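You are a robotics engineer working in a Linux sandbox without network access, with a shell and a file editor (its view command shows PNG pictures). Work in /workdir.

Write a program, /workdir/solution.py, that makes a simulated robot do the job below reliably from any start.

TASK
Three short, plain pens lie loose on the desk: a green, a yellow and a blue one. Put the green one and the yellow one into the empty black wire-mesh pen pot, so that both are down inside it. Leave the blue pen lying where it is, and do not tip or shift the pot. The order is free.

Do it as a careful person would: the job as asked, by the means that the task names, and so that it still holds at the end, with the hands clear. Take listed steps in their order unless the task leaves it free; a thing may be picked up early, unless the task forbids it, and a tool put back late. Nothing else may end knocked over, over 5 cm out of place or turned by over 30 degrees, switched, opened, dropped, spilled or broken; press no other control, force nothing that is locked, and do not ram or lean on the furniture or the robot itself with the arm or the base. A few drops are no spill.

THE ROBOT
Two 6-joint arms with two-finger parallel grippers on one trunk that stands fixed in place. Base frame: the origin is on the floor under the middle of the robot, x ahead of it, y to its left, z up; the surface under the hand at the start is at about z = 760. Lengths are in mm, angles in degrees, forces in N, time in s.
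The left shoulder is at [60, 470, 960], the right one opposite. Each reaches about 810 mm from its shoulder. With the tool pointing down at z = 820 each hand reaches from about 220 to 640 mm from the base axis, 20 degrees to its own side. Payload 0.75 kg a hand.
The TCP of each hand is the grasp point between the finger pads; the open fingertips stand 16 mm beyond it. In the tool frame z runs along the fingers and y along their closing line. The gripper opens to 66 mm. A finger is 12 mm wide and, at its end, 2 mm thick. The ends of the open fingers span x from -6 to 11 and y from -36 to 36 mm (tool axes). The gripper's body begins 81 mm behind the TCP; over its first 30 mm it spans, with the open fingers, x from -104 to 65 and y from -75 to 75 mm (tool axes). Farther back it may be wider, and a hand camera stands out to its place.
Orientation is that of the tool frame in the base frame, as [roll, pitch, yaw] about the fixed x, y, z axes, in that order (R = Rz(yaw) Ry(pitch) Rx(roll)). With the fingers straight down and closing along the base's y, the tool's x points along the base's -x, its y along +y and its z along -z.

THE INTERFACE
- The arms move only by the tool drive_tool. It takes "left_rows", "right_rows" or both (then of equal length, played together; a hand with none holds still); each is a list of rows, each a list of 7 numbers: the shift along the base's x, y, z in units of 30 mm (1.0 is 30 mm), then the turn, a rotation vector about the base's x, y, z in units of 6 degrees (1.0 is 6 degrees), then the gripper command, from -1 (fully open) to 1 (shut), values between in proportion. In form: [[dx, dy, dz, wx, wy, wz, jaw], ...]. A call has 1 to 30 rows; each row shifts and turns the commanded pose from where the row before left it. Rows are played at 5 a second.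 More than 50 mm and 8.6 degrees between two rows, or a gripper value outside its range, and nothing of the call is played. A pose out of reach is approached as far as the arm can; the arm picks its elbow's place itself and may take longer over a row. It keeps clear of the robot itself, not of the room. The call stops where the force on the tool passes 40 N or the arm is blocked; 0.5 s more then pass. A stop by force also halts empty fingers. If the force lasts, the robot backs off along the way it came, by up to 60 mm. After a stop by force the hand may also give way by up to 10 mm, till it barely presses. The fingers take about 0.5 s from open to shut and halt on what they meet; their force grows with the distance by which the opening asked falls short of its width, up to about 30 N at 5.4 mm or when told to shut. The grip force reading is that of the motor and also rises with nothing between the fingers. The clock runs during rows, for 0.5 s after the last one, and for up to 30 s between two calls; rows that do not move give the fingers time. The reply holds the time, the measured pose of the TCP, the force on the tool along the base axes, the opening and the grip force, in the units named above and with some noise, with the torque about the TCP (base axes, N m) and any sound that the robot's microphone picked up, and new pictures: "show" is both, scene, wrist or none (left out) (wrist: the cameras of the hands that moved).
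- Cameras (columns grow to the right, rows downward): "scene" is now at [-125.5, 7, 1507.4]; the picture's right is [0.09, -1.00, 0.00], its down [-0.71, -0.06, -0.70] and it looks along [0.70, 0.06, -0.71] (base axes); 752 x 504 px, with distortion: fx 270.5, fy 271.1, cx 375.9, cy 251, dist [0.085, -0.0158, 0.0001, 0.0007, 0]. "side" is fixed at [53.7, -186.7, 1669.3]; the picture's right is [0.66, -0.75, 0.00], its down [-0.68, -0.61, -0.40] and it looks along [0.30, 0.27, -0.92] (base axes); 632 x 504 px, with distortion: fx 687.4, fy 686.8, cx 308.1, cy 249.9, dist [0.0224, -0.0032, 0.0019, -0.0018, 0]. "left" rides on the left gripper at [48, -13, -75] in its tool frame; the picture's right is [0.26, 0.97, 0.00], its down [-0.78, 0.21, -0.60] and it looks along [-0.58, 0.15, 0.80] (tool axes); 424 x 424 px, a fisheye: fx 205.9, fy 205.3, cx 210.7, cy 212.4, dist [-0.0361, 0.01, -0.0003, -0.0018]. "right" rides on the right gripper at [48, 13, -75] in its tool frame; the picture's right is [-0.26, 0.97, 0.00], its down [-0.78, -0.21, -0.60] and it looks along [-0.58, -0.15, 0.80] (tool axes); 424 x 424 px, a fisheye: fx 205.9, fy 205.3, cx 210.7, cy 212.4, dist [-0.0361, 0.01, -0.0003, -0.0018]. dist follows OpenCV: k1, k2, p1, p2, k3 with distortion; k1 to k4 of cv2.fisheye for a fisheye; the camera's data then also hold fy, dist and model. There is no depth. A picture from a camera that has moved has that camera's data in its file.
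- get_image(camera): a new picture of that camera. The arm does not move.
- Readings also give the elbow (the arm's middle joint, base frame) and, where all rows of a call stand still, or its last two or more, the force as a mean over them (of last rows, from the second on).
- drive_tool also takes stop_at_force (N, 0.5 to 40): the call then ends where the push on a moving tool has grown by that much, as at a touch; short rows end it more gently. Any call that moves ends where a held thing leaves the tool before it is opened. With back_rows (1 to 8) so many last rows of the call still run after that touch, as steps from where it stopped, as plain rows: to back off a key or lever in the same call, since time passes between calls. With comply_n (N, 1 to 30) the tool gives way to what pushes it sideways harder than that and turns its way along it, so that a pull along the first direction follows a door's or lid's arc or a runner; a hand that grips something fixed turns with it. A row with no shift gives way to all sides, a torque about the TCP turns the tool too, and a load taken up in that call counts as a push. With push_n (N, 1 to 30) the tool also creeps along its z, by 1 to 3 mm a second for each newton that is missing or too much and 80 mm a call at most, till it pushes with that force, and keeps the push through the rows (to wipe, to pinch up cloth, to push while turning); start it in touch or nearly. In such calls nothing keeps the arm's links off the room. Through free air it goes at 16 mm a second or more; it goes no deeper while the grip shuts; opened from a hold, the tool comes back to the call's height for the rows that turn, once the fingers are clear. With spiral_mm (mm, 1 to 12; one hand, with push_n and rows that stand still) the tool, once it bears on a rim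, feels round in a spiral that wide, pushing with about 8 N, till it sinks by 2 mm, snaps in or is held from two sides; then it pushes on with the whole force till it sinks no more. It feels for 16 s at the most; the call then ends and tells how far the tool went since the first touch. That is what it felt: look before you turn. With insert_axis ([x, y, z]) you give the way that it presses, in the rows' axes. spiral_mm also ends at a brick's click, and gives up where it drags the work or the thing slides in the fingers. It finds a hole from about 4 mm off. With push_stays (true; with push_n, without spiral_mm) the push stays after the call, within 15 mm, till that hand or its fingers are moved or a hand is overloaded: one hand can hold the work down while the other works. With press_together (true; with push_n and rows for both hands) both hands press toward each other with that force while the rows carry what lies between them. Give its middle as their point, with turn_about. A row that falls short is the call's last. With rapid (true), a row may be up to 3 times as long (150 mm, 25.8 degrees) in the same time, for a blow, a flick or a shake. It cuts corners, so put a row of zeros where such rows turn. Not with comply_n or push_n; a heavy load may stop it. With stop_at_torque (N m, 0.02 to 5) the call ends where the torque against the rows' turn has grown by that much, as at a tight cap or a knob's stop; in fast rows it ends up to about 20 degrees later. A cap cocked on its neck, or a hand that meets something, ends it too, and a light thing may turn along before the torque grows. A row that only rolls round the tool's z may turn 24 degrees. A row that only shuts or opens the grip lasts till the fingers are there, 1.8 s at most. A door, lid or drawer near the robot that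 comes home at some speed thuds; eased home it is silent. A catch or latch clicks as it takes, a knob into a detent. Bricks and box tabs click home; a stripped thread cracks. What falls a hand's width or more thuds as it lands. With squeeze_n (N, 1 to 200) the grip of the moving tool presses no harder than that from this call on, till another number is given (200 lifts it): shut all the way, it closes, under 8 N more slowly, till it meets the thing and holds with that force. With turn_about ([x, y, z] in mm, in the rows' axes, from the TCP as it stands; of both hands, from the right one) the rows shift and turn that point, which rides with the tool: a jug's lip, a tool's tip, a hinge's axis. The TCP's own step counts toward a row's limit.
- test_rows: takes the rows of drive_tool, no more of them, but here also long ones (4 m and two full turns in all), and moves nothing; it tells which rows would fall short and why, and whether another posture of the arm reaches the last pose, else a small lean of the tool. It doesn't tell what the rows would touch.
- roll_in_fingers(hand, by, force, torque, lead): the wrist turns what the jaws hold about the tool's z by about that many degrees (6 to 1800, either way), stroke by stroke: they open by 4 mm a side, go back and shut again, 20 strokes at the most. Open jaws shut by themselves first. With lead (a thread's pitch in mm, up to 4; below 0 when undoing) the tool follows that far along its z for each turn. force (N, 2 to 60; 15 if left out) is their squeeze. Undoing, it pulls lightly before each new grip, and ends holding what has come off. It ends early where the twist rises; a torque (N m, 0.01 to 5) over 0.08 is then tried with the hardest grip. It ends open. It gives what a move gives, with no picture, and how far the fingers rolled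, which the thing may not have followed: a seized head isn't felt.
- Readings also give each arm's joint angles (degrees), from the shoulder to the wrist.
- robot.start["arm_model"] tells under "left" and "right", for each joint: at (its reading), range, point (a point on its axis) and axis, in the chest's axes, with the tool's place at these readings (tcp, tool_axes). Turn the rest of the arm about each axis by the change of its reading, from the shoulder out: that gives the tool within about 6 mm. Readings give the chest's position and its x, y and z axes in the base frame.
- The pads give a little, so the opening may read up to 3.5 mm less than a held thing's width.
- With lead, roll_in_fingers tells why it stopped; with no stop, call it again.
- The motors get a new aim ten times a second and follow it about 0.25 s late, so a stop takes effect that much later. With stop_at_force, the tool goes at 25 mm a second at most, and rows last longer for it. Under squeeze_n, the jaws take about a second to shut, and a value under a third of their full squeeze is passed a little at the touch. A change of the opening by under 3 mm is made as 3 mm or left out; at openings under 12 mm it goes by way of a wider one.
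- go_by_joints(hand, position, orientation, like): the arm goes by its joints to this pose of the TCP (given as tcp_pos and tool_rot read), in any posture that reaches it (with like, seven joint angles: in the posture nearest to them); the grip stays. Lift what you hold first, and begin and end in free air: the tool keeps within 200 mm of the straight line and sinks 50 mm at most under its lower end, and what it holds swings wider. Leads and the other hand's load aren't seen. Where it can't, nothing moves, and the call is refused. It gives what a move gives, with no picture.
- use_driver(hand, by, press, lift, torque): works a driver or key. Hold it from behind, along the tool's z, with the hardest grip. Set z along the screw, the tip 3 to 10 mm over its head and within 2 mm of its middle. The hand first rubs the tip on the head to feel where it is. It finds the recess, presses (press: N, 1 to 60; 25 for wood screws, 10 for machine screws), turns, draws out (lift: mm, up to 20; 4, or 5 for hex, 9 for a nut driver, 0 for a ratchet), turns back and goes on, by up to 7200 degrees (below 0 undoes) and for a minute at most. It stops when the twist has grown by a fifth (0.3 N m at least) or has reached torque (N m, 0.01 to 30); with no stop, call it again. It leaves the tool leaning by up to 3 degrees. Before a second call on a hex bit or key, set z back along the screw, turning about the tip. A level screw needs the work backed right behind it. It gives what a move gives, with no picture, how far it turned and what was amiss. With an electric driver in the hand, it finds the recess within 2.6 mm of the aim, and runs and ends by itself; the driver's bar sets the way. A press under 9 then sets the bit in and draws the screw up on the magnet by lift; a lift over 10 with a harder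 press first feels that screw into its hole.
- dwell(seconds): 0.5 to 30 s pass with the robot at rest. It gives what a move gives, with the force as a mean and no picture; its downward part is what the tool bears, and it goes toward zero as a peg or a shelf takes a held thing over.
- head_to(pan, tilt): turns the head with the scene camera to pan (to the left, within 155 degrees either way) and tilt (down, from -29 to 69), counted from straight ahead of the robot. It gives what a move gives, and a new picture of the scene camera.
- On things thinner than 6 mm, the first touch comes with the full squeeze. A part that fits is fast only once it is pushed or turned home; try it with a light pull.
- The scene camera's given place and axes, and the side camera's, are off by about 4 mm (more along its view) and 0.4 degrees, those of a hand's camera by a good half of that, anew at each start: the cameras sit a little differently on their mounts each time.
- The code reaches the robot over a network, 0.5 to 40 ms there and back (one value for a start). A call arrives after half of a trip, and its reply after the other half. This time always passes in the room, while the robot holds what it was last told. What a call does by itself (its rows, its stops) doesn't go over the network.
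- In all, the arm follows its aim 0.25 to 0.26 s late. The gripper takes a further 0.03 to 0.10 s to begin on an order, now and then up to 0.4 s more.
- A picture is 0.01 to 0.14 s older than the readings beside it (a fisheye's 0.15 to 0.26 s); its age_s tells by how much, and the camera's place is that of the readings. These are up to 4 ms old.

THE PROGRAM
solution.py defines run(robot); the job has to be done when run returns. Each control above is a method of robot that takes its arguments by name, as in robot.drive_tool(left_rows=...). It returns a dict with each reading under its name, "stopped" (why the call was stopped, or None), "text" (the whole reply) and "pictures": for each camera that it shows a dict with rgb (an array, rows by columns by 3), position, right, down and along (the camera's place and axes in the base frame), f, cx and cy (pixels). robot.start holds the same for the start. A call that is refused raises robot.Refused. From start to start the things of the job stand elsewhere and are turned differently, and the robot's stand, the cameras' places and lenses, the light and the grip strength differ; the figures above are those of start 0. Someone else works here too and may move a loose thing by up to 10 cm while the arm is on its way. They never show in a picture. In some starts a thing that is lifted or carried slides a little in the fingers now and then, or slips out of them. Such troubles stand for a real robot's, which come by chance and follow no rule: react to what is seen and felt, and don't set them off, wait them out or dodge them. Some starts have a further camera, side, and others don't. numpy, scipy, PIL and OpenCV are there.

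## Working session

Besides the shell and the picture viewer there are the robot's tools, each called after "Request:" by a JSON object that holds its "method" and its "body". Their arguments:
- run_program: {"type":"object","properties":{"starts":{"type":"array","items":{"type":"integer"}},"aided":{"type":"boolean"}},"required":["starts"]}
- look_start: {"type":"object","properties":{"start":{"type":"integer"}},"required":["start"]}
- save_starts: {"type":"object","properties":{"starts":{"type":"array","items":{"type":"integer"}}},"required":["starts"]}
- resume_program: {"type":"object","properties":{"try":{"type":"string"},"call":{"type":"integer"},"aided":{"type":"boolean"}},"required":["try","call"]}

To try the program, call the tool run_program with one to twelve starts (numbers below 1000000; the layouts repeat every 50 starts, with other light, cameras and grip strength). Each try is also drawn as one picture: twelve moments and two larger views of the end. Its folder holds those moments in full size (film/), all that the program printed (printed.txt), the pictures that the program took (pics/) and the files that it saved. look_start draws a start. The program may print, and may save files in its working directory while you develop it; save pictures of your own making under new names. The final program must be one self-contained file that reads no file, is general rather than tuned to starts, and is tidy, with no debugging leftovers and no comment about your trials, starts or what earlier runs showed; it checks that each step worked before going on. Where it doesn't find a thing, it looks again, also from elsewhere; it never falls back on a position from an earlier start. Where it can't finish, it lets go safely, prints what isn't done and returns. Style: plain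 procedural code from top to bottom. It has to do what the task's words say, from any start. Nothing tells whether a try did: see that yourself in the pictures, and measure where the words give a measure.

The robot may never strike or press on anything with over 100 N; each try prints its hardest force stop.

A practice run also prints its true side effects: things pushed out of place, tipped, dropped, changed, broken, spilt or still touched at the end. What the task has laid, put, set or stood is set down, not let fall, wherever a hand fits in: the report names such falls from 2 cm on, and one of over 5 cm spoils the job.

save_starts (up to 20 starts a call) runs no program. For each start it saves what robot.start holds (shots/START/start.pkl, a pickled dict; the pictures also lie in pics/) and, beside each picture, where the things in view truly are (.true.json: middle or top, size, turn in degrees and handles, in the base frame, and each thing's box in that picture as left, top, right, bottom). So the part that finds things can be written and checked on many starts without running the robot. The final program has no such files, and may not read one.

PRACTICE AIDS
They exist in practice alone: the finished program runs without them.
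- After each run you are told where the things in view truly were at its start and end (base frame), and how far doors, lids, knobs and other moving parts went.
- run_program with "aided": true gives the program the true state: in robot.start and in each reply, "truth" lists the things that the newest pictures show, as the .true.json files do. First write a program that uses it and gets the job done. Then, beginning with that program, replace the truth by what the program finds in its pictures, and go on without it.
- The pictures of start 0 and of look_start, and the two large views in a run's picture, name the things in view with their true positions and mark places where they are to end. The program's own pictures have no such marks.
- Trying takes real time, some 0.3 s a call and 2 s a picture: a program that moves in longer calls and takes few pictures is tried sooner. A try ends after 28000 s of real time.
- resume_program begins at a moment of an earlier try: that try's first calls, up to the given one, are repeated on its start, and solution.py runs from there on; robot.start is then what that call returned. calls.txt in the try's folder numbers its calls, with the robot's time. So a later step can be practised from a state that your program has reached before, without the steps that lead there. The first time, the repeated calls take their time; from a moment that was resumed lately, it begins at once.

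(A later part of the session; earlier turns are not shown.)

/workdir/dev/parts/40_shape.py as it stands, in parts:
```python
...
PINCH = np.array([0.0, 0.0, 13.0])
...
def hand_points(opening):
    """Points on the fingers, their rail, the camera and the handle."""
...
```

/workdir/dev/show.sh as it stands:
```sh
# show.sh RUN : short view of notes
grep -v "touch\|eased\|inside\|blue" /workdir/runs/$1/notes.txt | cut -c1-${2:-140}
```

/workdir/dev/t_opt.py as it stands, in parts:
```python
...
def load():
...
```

```bash
cd /workdir; cat dev/parts/60_plan.py dev/parts/70_task.py
```

```text
# ---------------------------------------------------------------- planning

PLATFORM = (181.0, 832.0)   # x, z: the robot keeps its hands out of what is nearer and lower


def clearance(points, rim, blue):
    """How far each point is from the pot and, if its ends are known, from the blue pen."""
    gaps = np.hypot(np.maximum(apart(points, rim) - POT_RADIUS, 0.0), np.maximum(points[:, 2] - RIM_Z, 0.0))
    if blue is not None:
        to_blue = np.linalg.norm(points[:, None] - np.linspace(*blue, 17), axis=2).min(axis=1)
        gaps = np.minimum(gaps, to_blue - PEN_RADIUS)
    return gaps


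def grasp_pose(arm, grasp, height=0.0):
    """The pinch and rotation for taking a lying pen near the first of its ends, or on the way there.

    The last stretch follows the camera's line of sight, so the pen shows between the
    fingertips. Higher up, the hand stays back so that its fingers don't hide the pen.
    """
    near, far = grasp["ends"]
    heading = heading_of(far - near) + grasp["yaw"]
    rotation = tool_rotation(heading, grasp["tilt"], grasp["roll"])
    low, back = min(height, 60.0), np.interp(height, [20.0, 60.0, 120.0, 200.0], [0.0, 22.0, 48.0, 100.0])
    way = low * sight_line(arm, rotation) + (height - low) * UP - back * level(heading)
    return near + grasp["inset"] * unit(far - near) + way, rotation


def plan_grasp(arm, ends, rim, blue):
    """The least awkward grasp by the first end that touches nothing else, or None."""
    body, best = hand_points(PICK_OPENING), None
    doubt = 0.05 * np.linalg.norm(body, axis=1)   # the tool's lean is known only roughly
    for tilt, yaw, roll in itertools.product((38.0, 30.0), (0.0, -10.0, 10.0, -20.0, 20.0, -30.0, 30.0),
                                             (0.0, -8.0, 8.0, -15.0, 15.0)):
        cost = (38.0 - tilt) + (yaw / 10) ** 2 + (roll / 5) ** 2
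        if best and cost >= best["cost"]:
            continue
        grasp = {"ends": ends, "inset": 9.0, "tilt": tilt, "yaw": yaw, "roll": roll}
        way = [grasp_pose(arm, grasp, height)[0] for height in (0.0, 30.0, 60.0, 90.0, 200.0)]
        pinch, rotation = grasp_pose(arm, grasp)
        turned = rotation.apply(body)
        gap = min(np.min(clearance(place + turned, rim, blue) - doubt) for place in way[:4])
        if yaw:   # the pen swings into line as the fingers shut
            swept = level(heading_of(ends[1] - ends[0]) + np.linspace(0.0, yaw, 4)[1:])
            tips = np.vstack([pinch + reach * swept for reach in (25.0, 40.0, 55.0, 70.0)])
            gap = min(gap, clearance(tips, rim, blue).min() - PEN_RADIUS)
        if gap < 3.0 or np.any(np.all((pinch + turned)[:, [0, 2]] < PLATFORM, axis=1)):
            continue
        beyond = (pinch + turned)[:, 0].max() - ends[:, 0].max()   # the desk's far side is crowded
        cost += max(18.0 - gap, 0.0) ** 2 / 6 + max(beyond - 40.0, 0.0) / 6
        cost += max(strain(arm, place, rotation) for place in (pinch - 8.0 * UP, *way[3:], np.r_[pinch[:2], CARRY_Z]))
        if cost < (best["cost"] if best else np.inf):
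            best = dict(grasp, cost=cost, gap=gap)
    return best


def release_offset(heading, tilt, tip):
    """Where to let go, from the rim's centre, of a pen whose free end is at tip in the tool frame.

    The hand leans away from the heading and the pen back toward it, and both go
    straight down as deep as the fingers stay clear of the rim. The cost is the
    pen's fall, and more where the pen comes near the wall.
    """
    rotation = tool_rotation(heading, -tilt)
    shifts = np.arange(-24.0, 15.0)[:, None, None] * level(heading)
    body = rotation.apply(hand_points(RELEASE_OPENING)) + shifts
    pen = rotation.apply([tip, tip - PEN_LENGTH * unit(tip)]) + shifts
    pen_gap = MESH_RADIUS - PEN_RADIUS - apart(pen, 0.0).max(axis=1)
    room = RIM_GAP ** 2 - (apart(body, 0.0) - MESH_RADIUS) ** 2
    height = np.where(room > 0, np.sqrt(np.abs(room)) - body[..., 2], -np.inf).max(axis=1)
    fall = height + pen[:, 0, 2] + POT_HEIGHT - 1.0
    cost = np.maximum(fall, 4.0) + np.maximum(RIM_GAP + 3.0 - pen_gap, 0.0) ** 2
    i = cost.argmin()
    return shifts[i, 0] + (height[i] + max(4.0 - fall[i], 0.0)) * UP, cost[i]


def plan_release(arm, rim, tip):
    """The heading and tilt that let the pen fall least, of those this arm reaches, or None."""
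    heading, best = heading_of(arm["shoulder"] - rim), None
    for tilt in np.arange(5.0, 61.0, 5.0):
        offset, fall = release_offset(heading, tilt, tip)
        places = (rim + offset, np.r_[(rim + offset)[:2], CARRY_Z])
        cost = fall + max(strain(arm, place, tool_rotation(heading, -tilt)) for place in places)
        if fall < 42.0 and cost < (best["cost"] if best else np.inf):
            best = {"heading": heading, "tilt": tilt, "fall": fall, "cost": cost}
    return best


def choose(arms, colour, ends, rim, blue):
    """The arm and the grasp with which this pen is easiest to take and to put in."""
    options = []
    for arm, turned in itertools.product(arms, (ends, ends[::-1])):
        grasp = plan_grasp(arm, turned, rim, blue)
        if grasp:
            tip = (PEN_LENGTH - grasp["inset"]) * level(86.0 - grasp["tilt"])[[1, 2, 0]]
            release = plan_release(arm, rim, tip)
            if release:
                options.append((grasp["cost"] + release["cost"] + 3.0 * arm["setbacks"], arm, dict(grasp, colour=colour)))
                note('option', colour, arm['hand'], {k: v for k, v in grasp.items() if k != 'ends'}, release['tilt'], release['fall'], release['cost'])
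    if not options:
        raise Trouble(f"neither hand gets at the {colour} pen")
    return min(options, key=lambda option: option[0])[1:]


# ---------------------------------------------------------------- the job

LOOKOUTS = [np.array([x, y, DESK_Z]) for y in (0.0, 220.0, -220.0) for x in (330.0, 480.0)]


def make_room(robot, arms, arm):
    for other in arms:
        if other is not arm:
            park(robot, other)


def find_pot(robot, arms, scene):
    """The rim's centre, and a hand's picture of the pot from above."""
    for spot, arm in itertools.product([search_pot(scene, DESK_AREA, 0.5)[0]] + LOOKOUTS, arms):
        make_room(robot, arms, arm)
        for _ in range(2):
            cam = look_at(robot, arm, spot)
            rim = see_pot(arm, cam, DESK_AREA) if cam else None
            if rim is None:
                break
            if apart(rim, spot) < 50.0:
                return rim, cam
            spot = rim
    raise Trouble("the pot isn't to be seen")


def find_pen(robot, arms, scene, colour, rim):
    """The pen's ends, the pot's rim and the blue pen's ends, as a hand sees them from over the pen."""
    for first_spot in [search_pen(scene, tint_of(scene, colour), DESK_AREA)[0]] + LOOKOUTS:
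        for arm in sorted(arms, key=lambda arm: apart(arm["shoulder"], first_spot)):
            make_room(robot, arms, arm)
            spot = first_spot
            for _ in range(2):
                cam = look_at(robot, arm, spot)
                if not cam:
                    break
                seen = see_pot(arm, cam, around(rim, 70.0), 0.55)
                ends = lying_pen(cam, colour, DESK_AREA)
                if ends is None:
                    break
                if is_whole(ends) and apart(ends.mean(axis=0), spot) < 60.0:
                    return ends, rim if seen is None else seen, lying_pen(cam, "blue", around(spot, 150.0))
                spot = ends.mean(axis=0)
    raise Trouble(f"the {colour} pen isn't to be seen")


def follow_pen(cam, grasp, slack):
    """The grasp with the pen's ends as seen now, if they are still about where they were."""
    ends = lying_pen(cam, grasp["colour"], around(grasp["ends"].mean(axis=0), slack + 10.0))
    if is_whole(ends):
        for turned, inset in ((ends, 9.0), (ends[::-1], 13.0)):   # the point is no hold
            if apart(turned, grasp["ends"]).max() < slack and np.diff(turned, axis=0)[0] @ np.diff(grasp["ends"], axis=0)[0] > 0:
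                return dict(grasp, ends=turned, inset=inset)
    raise Trouble(f"the {grasp['colour']} pen isn't seen where it was")


def follow_pot(arm, cam, rim, slack):
    """The rim's centre as seen now, if the pot is still about where it was."""
    expected = pot_in_view(cam, rim)
    seen = see_pot(arm, cam, around(rim, 130.0), 0.45 if expected else 0.62)
    if seen is None and not expected:
        return rim
    if seen is None or apart(seen, rim) > slack:
        raise Trouble("the pot isn't seen where it was")
    return seen


def pick(robot, arm, grasp, rim):
    """Come down on the pen step by step, watching it and the pot, and lift it."""
    rise(robot, arm)
    set_jaws(robot, arm, PICK_OPENING)
    move(robot, arm, *grasp_pose(arm, grasp, 200.0))
    cam = look(robot, arm)
    rim = follow_pot(arm, cam, rim, 60.0)
    grasp = follow_pen(cam, grasp, 60.0)
    again = plan_grasp(arm, grasp["ends"], rim, lying_pen(cam, "blue", around(grasp["ends"][0], 150.0)))
    if again is None:
        raise Trouble(f"there is no room to take the {grasp['colour']} pen")
    grasp.update(again)
    note('again', {k: v for k, v in grasp.items() if k != 'ends'})
    for height, slack in ((120.0, 30.0), (60.0, 20.0), (20.0, 15.0)):
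        move(robot, arm, *grasp_pose(arm, grasp, height))
        cam = look(robot, arm)
        note('pick', height, tool_pose(arm)[0] - grasp_pose(arm, grasp, height)[0])
        if height > 20.0:
            rim = follow_pot(arm, cam, rim, slack)
        grasp = follow_pen(cam, grasp, slack)
    settle(robot, arm, *grasp_pose(arm, grasp, 12.0), within=2.5)
    touch_desk(robot, arm)
    arm["grasp"] = grasp
    set_jaws(robot, arm, 0.0)
    note('shut', tool_pose(arm)[0] - grasp_pose(arm, grasp)[0], grasp['inset'], opening_of(arm), arm['reading'][arm['hand'] + '_wrist_force'])
    if not holds_pen(arm):
        raise Trouble(f"the fingers have missed the {grasp['colour']} pen")
    rise(robot, arm)


def put(robot, arm, rim):
    """Lower the held pen into the pot step by step, watching both, and let go at the bottom."""
    cam = look_at(robot, arm, rim) or look(robot, arm)
    tip = see_tip(arm, cam)
    rim = follow_pot(arm, cam, rim, 50.0)
    plan = plan_release(arm, rim, tip)
    if plan is None:
        lay_down(robot, arm, rim)
        raise Trouble(f"the {arm['hand']} hand doesn't reach into the pot")
    note('release', plan)
    rotation = tool_rotation(plan["heading"], -plan["tilt"])
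    offset = release_offset(plan["heading"], plan["tilt"], tip)[0]
    for height, step, slack in ((95.0, 25.0, 28.0), (55.0, 12.0, 12.0), (22.0, 12.0, 8.0)):
        settle(robot, arm, rim + np.r_[offset[:2], max(height, offset[2] + 10.0)], rotation, step, 2.0)
        cam = look(robot, arm)
        seen = see_pot(arm, cam, around(rim, 130.0))
        note('put', height, seen)
        if seen is None or apart(seen, rim) > slack:
            raise Trouble("the pot isn't seen where it was")
        rim = seen
        if height > 50.0:
            offset, cost = release_offset(plan["heading"], plan["tilt"], see_tip(arm, cam))
            note('   offset', offset, cost)
            if cost > plan["fall"] + 12.0:
                raise Trouble("the pen has slid in the fingers")
    settle(robot, arm, rim + offset, rotation, 6.0)
    note('down', tool_pose(arm)[0] - rim - offset, *search_pot(look(robot, arm), around(rim, 20.0), 0.5)[::2])
    set_jaws(robot, arm, RELEASE_OPENING)
    arm["grasp"] = None
    rise(robot, arm)


def lay_down(robot, arm, rim):
    """Put the held pen back on the desk where it came from, or as near as the pot allows."""
    rise(robot, arm)
    pinch, rotation = grasp_pose(arm, arm["grasp"])
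    points = np.vstack([pinch + rotation.apply(hand_points(PICK_OPENING)), np.linspace(*arm["grasp"]["ends"], 9)])
    shift = np.zeros(3)
    while clearance(points + shift, rim, None).min() < 8.0:
        shift += 10.0 * level(heading_of(pinch - rim))
    move(robot, arm, np.r_[(pinch + shift)[:2], CARRY_Z], rotation)
    move(robot, arm, pinch + shift + 20.0 * sight_line(arm, rotation), rotation)
    touch_desk(robot, arm)
    set_jaws(robot, arm, PICK_OPENING)
    arm["grasp"] = None
    rise(robot, arm)


def check_grip(robot, arm):
    """After a step that didn't work: keep a pen that is held firmly, and else open the fingers."""
    if arm["grasp"]:
        set_jaws(robot, arm, 0.0)
        if not holds_pen(arm):
            arm["grasp"] = None
            set_jaws(robot, arm, RELEASE_OPENING)


def run(robot):
    arms = [new_arm(robot.start, hand) for hand in ("left", "right")]
    left_over, rim = list(WANTED), None
    try:
        for arm in arms:
            find_mount(robot, arm)
    except Trouble as trouble:
        print(f"Going on with the cameras' places as given: {trouble}.")

    for turn in range(ROUNDS + 1):
        try:
            for arm in arms:
                check_grip(robot, arm)
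                park(robot, arm)
            holder = next((arm for arm in arms if arm["grasp"]), None)
            scene = robot.head_to(pan=0.0, tilt=52.0)["pictures"]["scene"]
            note('ROUND', turn)
            rim, cam = find_pot(robot, arms if turn % 2 else arms[::-1], scene)
            left_over = [colour for colour in WANTED
                         if (holder and holder["grasp"]["colour"] == colour) or not pen_in_pot(cam, colour, rim)]
            if not left_over or turn == ROUNDS:
                break
            if holder:
                make_room(robot, arms, holder)
            else:
                colour = left_over[turn % len(left_over)]
                ends, rim, blue = find_pen(robot, arms, scene, colour, rim)
                holder, grasp = choose(arms, colour, ends, rim, blue)
                make_room(robot, arms, holder)
                holder["setbacks"] += 1
                pick(robot, holder, grasp, rim)
                holder["setbacks"] -= 1
            put(robot, holder, rim)
        except Trouble as trouble:
            note('TROUBLE', str(trouble))
            print(f"Looking again: {trouble}.")

    for arm in arms:
        try:
            if arm["grasp"] and holds_pen(arm):
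                lay_down(robot, arm, rim)
            park(robot, arm)
        except Trouble as trouble:
            print(f"Not tidied up: {trouble}.")
    for colour in left_over:
        print(f"Not done: the {colour} pen isn't seen in the pot.")
    if not left_over:
        print("Done: the green and the yellow pen are in the pot.")
```

```bash
cd /workdir; cat dev/parts/20_cam.py dev/parts/25_pen.py dev/parts/30_pot.py dev/parts/40_shape.py; cat dev/wrap.py dev/build.sh dev/t_calls.py
```

```text
# ---------------------------------------------------------------- pictures

def unit(v):
    return v / (np.linalg.norm(v, axis=-1, keepdims=True) + 1e-12)


def level(angle):
    """The horizontal unit vector with this heading."""
    a = np.radians(angle)
    return np.stack([np.cos(a), np.sin(a), np.zeros_like(a)], axis=-1)


def heading_of(v):
    return np.degrees(np.arctan2(v[1], v[0]))


def apart(a, b):
    """The distance between places, seen from above."""
    return np.linalg.norm((a - b)[..., :2], axis=-1)


def around(point, reach):
    return (point[0] - reach, point[0] + reach), (point[1] - reach, point[1] + reach)


def grid_over(area, step, z):
    (x0, x1), (y0, y1) = area
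    x, y = np.meshgrid(np.arange(x0, x1, step), np.arange(y0, y1, step), indexing="ij")
    return np.stack([x, y, np.full_like(x, z)], axis=-1)


def project(cam, points):
    """Pixels of points in a picture."""
    q = (points - cam["position"]) @ np.array([cam["right"], cam["down"], cam["along"]]).T
    x, y, z = q[..., 0], q[..., 1], q[..., 2]
    k = cam.get("dist", np.zeros(5))
    if cam.get("model") == "fisheye":
        r = np.hypot(x, y) + 1e-9
        angle = np.minimum(np.arctan2(r, z), 1.4)
        s = angle * np.polyval([k[3], k[2], k[1], k[0], 1.0], angle ** 2) / r
        a, b = x * s, y * s
    else:
        x, y = x / np.maximum(z, 1.0), y / np.maximum(z, 1.0)
        r2 = np.minimum(x * x + y * y, 3.0)
        s = np.polyval([k[4], k[1], k[0], 1.0], r2)
        a = x * s + 2 * k[2] * x * y + k[3] * (r2 + 2 * x * x)
        b = y * s + 2 * k[3] * x * y + k[2] * (r2 + 2 * y * y)
    return np.stack([cam["cx"] + cam["f"] * a, cam["cy"] + cam.get("fy", cam["f"]) * b], axis=-1)


def sample(cam, image, points):
    """Values of an image at a 2-D array of points; NaN where the camera doesn't see them."""
    uv = project(cam, points).astype(np.float32)
    values = cv2.remap(image, uv, None, cv2.INTER_LINEAR, borderValue=(np.nan,) * 4)
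    if cam.get("model") == "fisheye":
        values[np.hypot(uv[..., 0] - cam["cx"], uv[..., 1] - cam["cy"]) > 0.495 * len(image)] = np.nan
    return values


def shade_of(cam, gap):
    """Log brightness, blurred to suit samples that lie gap pixels from an edge."""
    grey = cam["rgb"].astype(np.float32).mean(axis=2)
    return cv2.GaussianBlur(np.log(grey + 8.0), (0, 0), 0.55 * gap)


def across_line(cam, points, tangent):
    """At points of a line: the direction that crosses it in the picture, and a pixel's size."""
    sight = points - cam["position"]
    return unit(np.cross(tangent, sight)), np.linalg.norm(sight, axis=-1, keepdims=True) / cam["f"]


def edge_contrast(cam, shade, points, tangent, outward, gap):
    """How much brighter it is gap pixels from a line on its outward side than on the other."""
    normal, pixel = across_line(cam, points, tangent)
    step = gap * pixel * normal * np.sign(np.sum(normal * outward, axis=-1, keepdims=True))
    return sample(cam, shade, points + step) - sample(cam, shade, points - step)


def climb(scores_of, guesses, spread, per_pixel, gaps):
    """The parameters near the guesses that score best, and their score; evolved from coarse to fine."""
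    random, kept = np.random.default_rng(0), 200
    tries = random.normal(np.repeat(guesses, 3000 // len(guesses), axis=0), spread)
    for gap in gaps:
        scores = scores_of(tries, gap)
        for _ in range(22):
            order = np.argsort(-scores)[:kept]
            a, b, c = tries[random.choice(order, (3, kept))]
            new = random.normal(a + random.uniform(0.1, 0.8, (kept, 1)) * (b - c), gap / 4 * np.array(per_pixel))
            tries, scores = np.vstack([tries[order], new]), np.r_[scores[order], scores_of(new, gap)]
    return tries[np.argsort(-scores)[:10]].mean(axis=0), float(scores.max())


# ---------------------------------------------------------------- seeing a pen

def tint_of(cam, colour):
    """How strongly each pixel has this pen's colour, whatever the light: about 0 to 1."""
    rgb = cv2.GaussianBlur(cam["rgb"].astype(np.float32), (0, 0), 0.6)
    bright = rgb.mean(axis=2)
    plain = (bright > 25) & (bright < 200) & (np.ptp(rgb, axis=2) < 0.6 * bright)
    if plain.any():
        rgb /= np.median(rgb[plain] / bright[plain][:, None], axis=0)
    r, g, b = rgb[..., 0], rgb[..., 1], rgb[..., 2]
    excess = {"green": g - np.maximum(r, 0.7 * b + 0.3 * r),
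              "yellow": np.minimum(r, g) - b - 0.5 * np.maximum(g - r, 0.0),
              "blue": b - np.maximum(r, g)}[colour]
    return np.maximum(excess, 0.0) / (rgb.max(axis=2) + 25.0)


def search_pen(cam, tint, area):
    """The middle, heading and score of the best pen-shaped streak of colour on the desk."""
    step, margin = 2.0, 60.0
    (x0, x1), (y0, y1) = area
    grid = grid_over(((x0 - margin, x1 + margin), (y0 - margin, y1 + margin)), step, PEN_Z)
    top = np.nan_to_num(sample(cam, tint, grid))
    x, y = np.meshgrid(*[np.arange(-margin, margin + 1, step)] * 2, indexing="ij")
    inner = (slice(int(margin / step), -int(margin / step)),) * 2
    best = (grid[0, 0], 0.0, -1.0)
    for angle in np.arange(0.0, 180.0, 6.0):
        c, s, _ = level(angle)
        along, across = x * c + y * s, y * c - x * s

        def mean(a0, a1, b0, b1):
            box = ((along >= a0) & (along <= a1) & (across >= b0) & (across <= b1)).astype(np.float32)
            return cv2.filter2D(top, -1, box / box.sum())[inner]

        body = np.minimum(mean(-34, 0, -2.5, 2.5), mean(0, 34, -2.5, 2.5))
        beside = np.maximum(mean(-40, 40, 9, 20), mean(-40, 40, -20, -9))
        beyond = np.maximum(mean(48, 60, -3, 3), mean(-60, -48, -3, 3))
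        score = body - 2 * beside - beyond
        if score.max() > best[2]:
            best = (grid[inner].reshape(-1, 3)[score.argmax()], angle, float(score.max()))
    return best


def trace_pen(cam, tint, middle, angle):
    """The blunt and the pointed end of the streak near a rough middle and heading, or None."""
    along, across = np.arange(-70.0, 70.1, 0.5), np.arange(-9.0, 9.1, 0.5)
    for _ in range(3):
        d, n = level(angle), level(angle + 90.0)
        strip = np.nan_to_num(sample(cam, tint, middle + along[:, None, None] * d + across[:, None] * n))
        core = cv2.blur(strip[:, np.abs(across) <= 4].max(axis=1)[:, None], (1, 3))
        strength = np.median(core[np.abs(along) < 30])
        on = cv2.morphologyEx((core > 0.5 * strength).astype(np.uint8), cv2.MORPH_CLOSE, np.ones((17, 1)))
        runs = cv2.connectedComponents(on)[1][:, 0]
        if strength <= 0 or on.sum() < 40:
            return None
        run = runs == 1 + np.argmax(np.bincount(runs)[1:])
        weight = np.maximum(strip[run] - 0.4 * strength, 0.0) + 1e-6
        mass = weight.sum(axis=1)
        slope, offset = np.polyfit(along[run], weight @ across / mass, 1, w=np.sqrt(mass))
        ends = np.array([middle + a * d + (offset + slope * a) * n for a in along[run][[0, -1]]])
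        middle, angle = ends.mean(axis=0), heading_of(ends[1] - ends[0])
    width = np.sum(strip[run] > 0.5 * strip[run].max(axis=1, keepdims=True), axis=1)
    return ends if width[1:9].sum() > width[-9:-1].sum() else ends[::-1]


def lying_pen(cam, colour, area):
    """The ends of as much of this pen as the picture shows on the desk in the area, or None."""
    tint = tint_of(cam, colour)
    middle, angle, score = search_pen(cam, tint, area)
    ends = trace_pen(cam, tint, middle, angle) if score > 0.15 else None
    note('   pen', colour, score, None if ends is None else (ends[0], apart(*ends), heading_of(ends[1] - ends[0])))
    return ends


def is_whole(ends):
    return ends is not None and 0.78 * PEN_LENGTH < apart(*ends) < 1.15 * PEN_LENGTH


def pen_in_pot(cam, colour, rim):
    """Whether a picture from above shows this pen's colour over the pot's floor."""
    floor = grid_over(around(rim, POT_RADIUS), 1.0, rim[2] - POT_HEIGHT + PEN_RADIUS)
    tint = np.nan_to_num(sample(cam, tint_of(cam, colour), floor))
    note('   inside', colour, [int(np.sum((tint > t) & (apart(floor, rim) < POT_RADIUS - 8.0))) for t in (0.06, 0.09, 0.12, 0.16, 0.2)])
    return np.sum((tint > 0.12) & (apart(floor, rim) < POT_RADIUS - 8.0)) > 50


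# ---------------------------------------------------------------- seeing the pot

# The upright faces of the hoops at the pot's rim and foot: radius, and top and
# bottom counted from the rim. The camera sees the outer face on the near side only.
INNER_FACES = ((37.5, 0.0, -7.0), (38.0, -88.5, -95.0))
OUTER_FACES = ((40.0, 0.0, -7.0), (41.0, -88.5, -98.0))


def pot_scores(cam, middles, axes, gap):
    """How well pots with these middles and axes fit a picture, from -1 to 1.

    The hoops' faces are darker than what borders them, and the mesh is darker
    than the desk along its two flanks.
    """
    shade = shade_of(cam, gap)
    if "fingers" in cam:
        shade[cam["fingers"]] = np.nan
    axes = axes[:, None]
    rims = middles[:, None] + POT_HEIGHT / 2 * axes
    view = cam["position"] - rims
    toward = view - np.sum(view * axes, axis=-1, keepdims=True) * axes
    flank = np.arccos(np.minimum(MESH_RADIUS / np.linalg.norm(toward, axis=-1, keepdims=True), 1.0))
    toward = unit(toward)
    across = np.cross(axes, toward)
    far = np.pi + (np.pi - flank) * np.linspace(-0.9, 0.9, 20)[:, None]
    near = flank * np.linspace(-0.85, 0.85, 10)[:, None]

    contrasts, weights = [], []
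    for angle, faces in ((far, INNER_FACES), (near, OUTER_FACES)):
        out = np.cos(angle) * toward + np.sin(angle) * across
        for radius, top, bottom in faces:
            points = rims + (top + bottom) / 2 * axes + radius * out
            normal, pixel = across_line(cam, points, np.cross(axes, out))
            half = np.abs(np.sum(normal * axes, axis=-1, keepdims=True)) * (top - bottom) / 2
            for way in (normal, -normal):
                contrasts.append(sample(cam, shade, points + (half + gap * pixel) * way)
                                 - sample(cam, shade, points + np.maximum(half - gap * pixel, 0.0) * way))
                weights.append(np.tanh(half / pixel)[..., 0])
    for angle in (flank, -flank):
        out = np.cos(angle) * toward + np.sin(angle) * across
        points = rims + np.linspace(-14.0, -82.0, 10)[:, None] * axes + MESH_RADIUS * out
        contrasts.append(edge_contrast(cam, shade, points, axes, out, gap))
        weights.append(np.ones(points.shape[:2]))
    votes, weights = np.tanh(np.hstack(contrasts) / 0.1), np.hstack(weights)
    seen = np.sum(weights * np.isfinite(votes), axis=1)
    return np.nansum(weights * votes, axis=1) / np.maximum(seen, 0.9 * weights.sum(axis=1))


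def search_pot(cam, area, slant):
    """The rim's centre, axis and score of the best fit in the area; slant: how far the view may lean."""
    height, slope = DESK_Z + POT_HEIGHT / 2, np.radians(slant)

    def scores_of(tries, gap):
        strays = np.sum((tries[:, 3:] / slope) ** 2, axis=1) + ((tries[:, 2] - height) / 9.0) ** 2
        return pot_scores(cam, tries[:, :3], unit(np.c_[tries[:, 3:], np.ones(len(tries))]), gap) - 0.01 * strays

    middles = grid_over(area, 5.0, height).reshape(-1, 3)
    upright = np.c_[middles, np.zeros((len(middles), 2))]
    gap = float(np.clip(4.0 * cam["f"] / np.linalg.norm(middles.mean(axis=0) - cam["position"]), 1.3, 4.0))
    scores = np.concatenate([scores_of(part, gap) for part in np.array_split(upright, len(upright) // 3000 + 1)])
    best, score = climb(scores_of, upright[np.argsort(-scores)[:100]], [4.0, 4.0, 7.0, slope, slope],
                        [1.0, 1.0, 2.0, slope / 4, slope / 4], (max(0.7 * gap, 1.3), 1.3))
    axis = unit(np.r_[best[3:], 1.0])
    return best[:3] + POT_HEIGHT / 2 * axis, axis, score


def pot_in_view(cam, rim):
    """Whether a pot in this place would show nearly whole in a hand's picture."""
    hoops = rim + POT_RADIUS * level(np.arange(0.0, 360.0, 18.0)) - np.array([0.0, POT_HEIGHT])[:, None, None] * UP
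    return np.mean(sample(cam, cam["fingers"].astype(np.float32), hoops) == 0.0) > 0.9


# ---------------------------------------------------------------- the hand's shape and reach

# Where the fingertips hold a pen, in the tool frame. The hand's shape is counted from there.
PINCH = np.array([0.0, 0.0, 13.0])
FINGER_OUTLINE = np.array([[15.0, 14.4, -25.0], [9.3, 2.5, 3.0], [9.3, 0.1, 3.0],
                           [0.1, 0.1, 3.0], [-4.3, 1.3, -8.0]])   # a shut fingertip, as its camera sees it


def tool_rotation(heading, tilt, roll=0.0):
    """The hand's camera on the heading's side, the fingers tilted toward it, then rolled about it."""
    return Rotation.from_euler("ZXY", [heading, roll, -tilt], degrees=True) * Rotation.from_euler("x", np.pi)


def finger_points(opening):
    back = np.arange(0.0, 92.0, 3.0)
    middle = np.interp(back, [0, 65], [3.4, 1.5])
    wide = np.interp(back, [0, 50, 62, 75], [5.3, 20.4, 29, 25])
    thick = opening / 2 + np.interp(back, [0, 50, 60], [1.8, 24.2, 28])
    return np.vstack([np.c_[middle + a * wide, b * thick, 3.0 - back] for a in (-1, 0, 1) for b in (-1, 0, 1)])


def hand_points(opening):
    """Points on the fingers, their rail, the camera and the handle."""
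    points = [finger_points(opening)]
    for low, high in (([-30, -72, -125], [30, 72, -94]),
                      ([36, -24, -101], [65, 24, -79]),
                      ([-104, -25, -138], [-40, 25, -94])):
        edges = [np.linspace(a, b, int((b - a) / 14) + 2) for a, b in zip(low, high)]
        points.append(np.stack(np.meshgrid(*edges), axis=-1).reshape(-1, 3))
    return np.vstack(points)


def new_arm(start, hand):
    """What the program keeps about one arm."""
    model = start["arm_model"][hand]
    shoulder, elbow, wrist = np.array(model["point"])[[1, 3, 5]]
    side = 1.0 if hand == "left" else -1.0
    return {"hand": hand,
            "side": side,
            "camera": np.array([48.0, -13.0 * side, -75.0]) - PINCH,
            "shoulder": shoulder + start["chest position"],
            "links": np.linalg.norm([elbow - shoulder, wrist - elbow, model["tcp"] - wrist], axis=1),
            "lead": np.zeros(6),           # -1 to 1 a joint: the way in which it last moved
            "lean": Rotation.identity(),   # from the tool's rotation as read to the one as seen
            "doubt": 4.0,                  # how far that lean may still be off
            "mount": np.zeros(3),          # from the camera's place as given to the one as seen
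            "jaw": -1.0,
            "setbacks": 0,                 # picks that didn't work
            "grasp": None,                 # set while a pen is held
            "reading": start}


def sight_line(arm, rotation):
    """The step from the pinch toward the hand's camera that gains 1 mm of height."""
    way = rotation.apply(arm["camera"])
    return way / way[2]


def joints_for(arm, pinch, rotation):
    """Bearing, upper arm's slope from upright, elbow's bend and the three wrist angles."""
    upper, fore, hand = arm["links"]
    wrist = pinch - rotation.apply(PINCH + hand * UP) - arm["shoulder"]
    bend = np.arccos(np.clip((wrist @ wrist - upper ** 2 - fore ** 2) / (2 * upper * fore), -1.0, 1.0))
    bearing = np.arctan2(wrist[1], wrist[0])
    slope = np.arctan2(np.hypot(*wrist[:2]), wrist[2]) - np.arctan2(fore * np.sin(bend), upper + fore * np.cos(bend))
    forearm = Rotation.from_euler("ZY", [bearing, slope + bend])
    return np.degrees([bearing, slope, bend, *(forearm.inv() * rotation).as_euler("ZYZ")])


def pose_for(arm, joints):
    upper, fore, hand = arm["links"]
    first = Rotation.from_euler("ZY", joints[:2], degrees=True)
    second = first * Rotation.from_euler("Y", joints[2], degrees=True)
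    rotation = second * Rotation.from_euler("ZYZ", joints[3:], degrees=True)
    wrist = arm["shoulder"] + first.apply(upper * UP) + second.apply(fore * UP)
    return wrist + rotation.apply(PINCH + hand * UP), rotation


def strain(arm, pinch, rotation):
    """0 for an easy posture, more near the ends of the joints' ranges, infinite beyond them.

    The ranges stop short of a straight elbow or wrist, where the force readings go wild.
    """
    joints = joints_for(arm, pinch, arm["lean"].inv() * rotation)
    room = np.minimum(joints - [-120, -20, 28, -125, 10, -168], [120, 76, 150, 125, 120, 168] - joints)
    return np.inf if room.min() < 0 else 6.0 * np.sum(np.maximum(1.0 - room / [5, 12, 25, 15, 10, 10], 0.0) ** 2)


# ---- development logging
import pickle, traceback
LOG=[]
np.set_printoptions(precision=1,suppress=True,linewidth=200)
def fmt(x):
    if isinstance(x,(float,np.floating)): return str(round(float(x),2))
    if isinstance(x,(tuple,list)): return "("+" ".join(fmt(y) for y in x)+")"
    if isinstance(x,dict): return " ".join(k+"="+fmt(v) for k,v in x.items())
    return str(x)
def note(*a):
    LOG.append(('note',a,None)); open('notes.txt','a').write(' '.join(fmt(x) for x in a)+'\n')
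class Spy:
    def __init__(s,r): s._r=r; s.start=r.start; s.Refused=r.Refused; LOG.append(('start',{},r.start))
    def __getattr__(s,n):
        f=getattr(s._r,n)
        def g(**k):
            r=f(**k); LOG.append((n,k,r))
            if r.get('stopped'): note('STOPPED',r['stopped'])
            return r
        return g
_run=run
def run(robot):
    try: _run(Spy(robot))
    except Exception: note(traceback.format_exc()); raise
    finally: pickle.dump(LOG,open('log.pkl','wb'))
cd /workdir; cat dev/parts/*.py dev/wrap.py > solution.py; python3 -m py_compile solution.py
# t_calls.py RUN NOTE k before after : calls around the k-th note of that kind
exec(open('/workdir/dev/load.py').read())
run,kind,k,b,a=sys.argv[1],sys.argv[2],*map(int,sys.argv[3:6])
L=pickle.load(open(f'/workdir/runs/{run}/log.pkl','rb'))
j=[i for i,(n,kk,r) in enumerate(L) if n=='note' and str(kk[0]).strip()==kind][k]
idx=[i for i,x in enumerate(L) if x[0]=='drive_tool']
for i in [i for i in idx if i<j][-b:]+[i for i in idx if i>j][:a]:
    n,kk,r=L[i]; h='left' if 'left_rows' in kk else 'right'; rows=np.array(kk[h+'_rows'])
    R=Rotation.from_euler('xyz',r[h+'_tool_rot'],degrees=True)
    T={t['name']:t for t in r.get('truth') or []}
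    print(i,h[0],len(rows),'cmd',rows[:,:3].sum(0)*30,'pinch',r[h+'_tcp_pos']+R.apply(PINCH),'F',np.array(r[h+'_wrist_force']),'w',r[h+'_grip_width'],'q',np.round(r[h+'_joint angles']).astype(int)[[0,1,3,4,5,6]],*[(n[:5],t['centre'],t['foot_top_z'][0]) for n,t in T.items() if len(sys.argv)>6 and n in(sys.argv[6]+' mini pen','pen pot')])
    t=r['text'].split('\n')[0]
    if 'short' in r['text'] or r['stopped']: print('     ',t[:330])
```

```bash
cd /workdir; ls; ls runs 2>/dev/null | tail; ls dev; python3 dev/summ.py 022
```

```text
__pycache__
dev
lay.py
pics
runs
shots
solution.py
start0
v
021_start4
021_start5
021_start7
021_start9
022_start10
022_start11
022_start12
022_start13
022_start2
022_start4
a1.py
a2.py
a3.py
a4.py
a5.py
build.sh
geo.py
kin.py
load.py
mkset.py
p1.py
p2.py
p3.py
parts
parts_v1
parts_v2
plib.py
probe
rend.py
set.pkl
set2.pkl
set3.pkl
sheet.py
show.sh
summ.py
t1.py
t2.py
t_band.py
t_band2.py
t_band3.py
t_band4.py
t_band5.py
t_calls.py
t_fing.py
t_fing2.py
t_fit.py
t_fit2.py
t_fit3.py
t_ins.py
t_m3.py
t_mask.py
t_mount.py
t_mount2.py
t_opt.py
t_opt2.py
t_opt3.py
t_ov.py
t_pen.py
t_pot.py
t_reach.py
t_rim.py
t_scene.py
t_taper.py
t_tip.py
t_view.py
t_when.py
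wrap.py
022_start2 pot(387,57) d2.0 gIN yIN blue d0 | T:right arm stopped: r1 force on tool passed its l rel25/8 T:right hand stays 6 mm from its place rel25/9 w0.0 T:fingers have missed yellow pen w0.0 T:fingers have missed yellow pen T:left arm stopped: r1 force on tool passed its li w5.2 rel20/7
022_start4 pot(453,-34) d0.0 gIN yIN blue d0 | w5.0 rel20/6 w5.0 rel35/13
022_start10 pot(409,4) d0.0 gIN y--OUT-- blue d0 | w5.4 rel20/9 T:left hand stays 47 mm from its place T:left hand stays 38 mm from its place T:left hand stays 38 mm from its place T:left hand stays 38 mm from its place T:left hand stays 42 mm from its place T:left hand stays 36 mm from its place T:left hand stays 46 mm from its place T:left hand stays 42 mm from its place T:there is no room to take yellow pen T:left hand stays 40 mm from its place T:left hand stays 42 mm from its place
022_start11 pot(366,30) d0.0 gIN yIN blue d0 | w5.4 rel20/8 w5.4 rel20/8
022_start12 pot(432,-14) d1.4 gIN yIN blue d0 | T:right arm stopped: r1 force on tool passed its l rel20/7 w5.3 rel25/9
022_start13 pot(320,-90) d0.0 gIN yIN blue d0 | w5.0 rel20/10 w5.5 rel25/4
```

```bash
cd /workdir; cat dev/load.py; cat > dev/t_txt.py <<'E'
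exec(open('/workdir/dev/load.py').read())
import re,collections,glob
C=collections.Counter()
for run in sys.argv[1:]:
    L=pickle.load(open(f'/workdir/runs/{run}/log.pkl','rb'))
    for i,(n,k,r) in enumerate(L):
        if n=='drive_tool':
            t=r['text']
            lines=[l for l in t.split('\n') if not re.match(r'^(time|left_|right_|chest|head)',l)]
            key=re.sub(r'-?\d+(\.\d+)?','N',' | '.join(lines))[:400]
            C[key]+=1
for k,v in C.most_common(): print(v,k)
E
python3 dev/t_txt.py 022_start10 022_start2 022_start12
```

```text
import glob
for _f in sorted(glob.glob('/workdir/dev/parts/*.py')): exec(compile(open(_f).read(),_f,'exec'))
import pickle,json,os,sys,time
from PIL import Image
def truth(s):
    T={}
    for f in glob.glob(f'/workdir/shots/{s}/pics/*.true.json'):
        for t in json.load(open(f))['things']: T[t['name']]=t
    return T
def start(s): return pickle.load(open(f'/workdir/shots/{s}/start.pkl','rb'))
SHOTS=sorted(int(x) for x in os.listdir('/workdir/shots'))
np.set_printoptions(precision=1,suppress=True,linewidth=200)
def draw_pot(im,cam,rim,axis,k=1,off=(0,0),col=(255,0,0)):
    a=unit(np.cross(axis,[0,1,0])); b=np.cross(axis,a); t=np.linspace(0,2*np.pi,40)[:,None]
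    for h in (-2,-96):
        for u in project(cam,rim+h*axis+38*(np.cos(t)*a+np.sin(t)*b)):
            cv2.circle(im,(int((u[0]-off[0]+.5)*k),int((u[1]-off[1]+.5)*k)),1,col,-1)
141 left joints allow a turn about the tool's z of: [N, N] | stops so far: N, the hardest at N N
123 left joints allow a turn about the tool's z of: [N, N]
95 right joints allow a turn about the tool's z of: [N, N]
56 right joints allow a turn about the tool's z of: [N, N] | stops so far: N, the hardest at N N
50 left hand out of reach, approached as far as the arm can: row N (row N: the arm would meet the robot's body; short by N mm and N degrees) | left joints allow a turn about the tool's z of: [N, N]
2 right joints allow a turn about the tool's z of: [N, N] | stops so far: N, the hardest at N N | stopped in row N (right hand): the force on the tool passed its limit at N N (the readings are from after the stop); the commanded pose is now the measured one
1 left joints allow a turn about the tool's z of: [N, N] | stops so far: N, the hardest at N N | stopped in row N (left hand): the force on the tool passed its limit at N N (the readings are from after the stop); the commanded pose is now the measured one
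```

```bash
cd /workdir; cat > dev/t_short.py <<'E'
exec(open('/workdir/dev/load.py').read())
import re,collections,glob
for f in sorted(glob.glob('/workdir/runs/*/log.pkl')):
    run=f.split('/')[-2]
    if run<sys.argv[1]: continue
    try: L=pickle.load(open(f,'rb'))
    except Exception as e: continue
    c=0
    for i,x in enumerate(L):
        n,k,r=x[:3]
        if n=='drive_tool' and 'out of reach' in r['text']:
            h='left' if 'left_rows' in k else 'right'
            R=Rotation.from_euler('xyz',r[h+'_tool_rot'],degrees=True)
            P=r[h+'_tcp_pos']+R.apply(PINCH)+R.apply(hand_points(22))
            m=re.search(r'out of reach.*',r['text']).group(0)[45:]
            c+=1
            if c<4: print(run,i,h,'pinch',r[h+'_tcp_pos']+R.apply(PINCH),'z',R.apply([0,0,1.]).round(2)*100,'elbow',r[h+'_elbow'],'q',np.round(r[h+'_joint angles']),'minx',P[P[:,0].argmin()],m[:120])
E
python3 dev/t_short.py 0
```

```text
Traceback (most recent call last):
  File "/workdir/dev/t_short.py", line 10, in <module>
    n,k,r=x[:3]
    ^^^^^
ValueError: not enough values to unpack (expected 3, got 2)
```

```bash
cd /workdir; sh dev/show.sh 022_start10 170 | sed -n 1,120p | grep -v "touch\|   pen\|   pot" | head -70; ls runs/022_start10 runs/022_start10/film
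```

```text
mount left [-1.7  2.4 -1.7] 0.94
mount right [ 2.  -0.8 -0.9] 0.89
ROUND 0
option green right inset=9.0 tilt=38.0 yaw=0.0 roll=0.0 cost=0.0 gap=73.92 25.0 9.18 9.35
again inset=9.0 tilt=38.0 yaw=0.0 roll=0.0 cost=0.0 gap=73.33 colour=green
pick 120.0 [-2.2 -1.2 -2. ]
pick 60.0 [-1.5 -1.4 -0.9]
pick 20.0 [-0.9  0.4 -0.5]
shut [2.2 0.  3.3] 9.0 5.4 (-2.1 -3.7 5.7)
   tip 0.39 50.0
release heading=-126.97 tilt=20.0 fall=9.12 cost=10.24
put 95.0 [407.6  -1.2 860.9]
   tip 0.39 50.0
   offset [ 11.4  15.2 -26.4] 9.12
put 55.0 [408.5   1.4 859.8]
   tip 0.42 50.0
   offset [ 11.4  15.2 -26.4] 9.12
put 22.0 [408.5   2.8 859.5]
down [-0.1 -0.7 -0.9] [408.2   3.6 858.1] 0.56
ROUND 1
option yellow left inset=9.0 tilt=38.0 yaw=0.0 roll=0.0 cost=0.01 gap=58.41 20.0 7.92 8.0
option yellow right inset=9.0 tilt=38.0 yaw=30.0 roll=15.0 cost=21.95 gap=17.27 25.0 9.18 9.29
again inset=9.0 tilt=38.0 yaw=0.0 roll=0.0 cost=0.74 gap=56.51 colour=yellow
pick 120.0 [-2.2  0.  -0.5]
pick 60.0 [-0.5  3.  -0.7]
pick 20.0 [-20.8  13.5  32.9]
TROUBLE the left hand stays 47 mm from its place
ROUND 2
option yellow left inset=9.0 tilt=38.0 yaw=10.0 roll=0.0 cost=1.0 gap=57.63 20.0 7.92 7.92
again inset=9.0 tilt=38.0 yaw=10.0 roll=0.0 cost=1.0 gap=60.89 colour=yellow
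pick 120.0 [-2.9  1.5 -0.3]
pick 60.0 [ 2.1  3.1 -2.6]
pick 20.0 [-16.7   8.4  24.9]
TROUBLE the left hand stays 38 mm from its place
ROUND 3
option yellow left inset=9.0 tilt=38.0 yaw=0.0 roll=0.0 cost=0.0 gap=58.0 20.0 7.92 8.1
option yellow right inset=9.0 tilt=38.0 yaw=30.0 roll=15.0 cost=21.79 gap=16.65 20.0 7.92 9.12
again inset=9.0 tilt=38.0 yaw=10.0 roll=0.0 cost=1.0 gap=57.67 colour=yellow
pick 120.0 [-1.8  3.6 -3. ]
pick 60.0 [-0.3  0.4  0.7]
pick 20.0 [-16.4   6.5  24.9]
TROUBLE the left hand stays 38 mm from its place
ROUND 4
option yellow left inset=9.0 tilt=38.0 yaw=10.0 roll=0.0 cost=1.0 gap=52.6 20.0 7.92 8.05
again inset=9.0 tilt=38.0 yaw=10.0 roll=0.0 cost=1.0 gap=60.28 colour=yellow
pick 120.0 [-1.5  0.5  0.5]
pick 60.0 [-1.7  2.4 -1.1]
pick 20.0 [-16.5   7.9  24.8]
TROUBLE the left hand stays 38 mm from its place
ROUND 5
option yellow left inset=9.0 tilt=38.0 yaw=0.0 roll=0.0 cost=0.03 gap=58.38 20.0 7.92 8.02
option yellow right inset=9.0 tilt=38.0 yaw=30.0 roll=15.0 cost=21.45 gap=17.46 20.0 7.92 8.98
again inset=9.0 tilt=38.0 yaw=10.0 roll=0.0 cost=1.0 gap=59.71 colour=yellow
pick 120.0 [-1.2  2.5 -4.2]
pick 60.0 [-1.4  0.1  0.5]
pick 20.0 [-18.5   7.   29.3]
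runs/022_start10:
calls.txt
film
film.png
log.pkl
notes.txt
pics
printed.txt
solution.py

runs/022_start10/film:
00_0s.png
01_33s.png
02_79s.png
03_103s.png
04_145s.png
05_192s.png
06_260s.png
07_345s.png
08_433s.png
09_488s.png
10_537s.png
11_588s.png
```

```bash
cd /workdir; sed -i 's/n,k,r=x\[:3\]/n,k,r=(list(x)+[None])[:3]/' dev/t_short.py; python3 dev/t_short.py 0 2>&1 | tail -40
```

```text
020_start8 128 left pinch [340.4 146.9 814.7] z [ 63. -25. -73.] elbow [131.9, 338.1, 1226.9] q [ 62.  18.   0. 130. -98.  26. -45.] minx [171.8 179.2 846.6] n: row 1 (row 1: the arm would meet the robot's body; short by 15.0 mm and 0.0 degrees)
022_start10 132 left pinch [319.9 139.6 816.4] z [ 57. -31. -76.] elbow [125.0, 346.9, 1232.9] q [  62.   16.    0.  132. -100.   21.  -43.] minx [155.4 181.4 857.3] n: row 1 (row 1: the arm would meet the robot's body; short by 16.0 mm and 1.0 degrees)
022_start10 136 left pinch [320.1 139.3 816.4] z [ 57. -31. -76.] elbow [125.0, 346.9, 1232.9] q [  62.   16.    0.  132. -100.   21.  -43.] minx [155.6 181.1 857.3] n: row 1 (row 1: the arm would meet the robot's body; short by 25.0 mm and 1.0 degrees)
022_start10 137 left pinch [320.6 138.9 814.6] z [ 57. -31. -76.] elbow [125.9, 344.8, 1231.0] q [  62.   16.    0.  132. -100.   21.  -42.] minx [156.1 180.9 855.5] n: row 1 (row 1: the arm would meet the robot's body; short by 23.0 mm and 1.0 degrees)
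```

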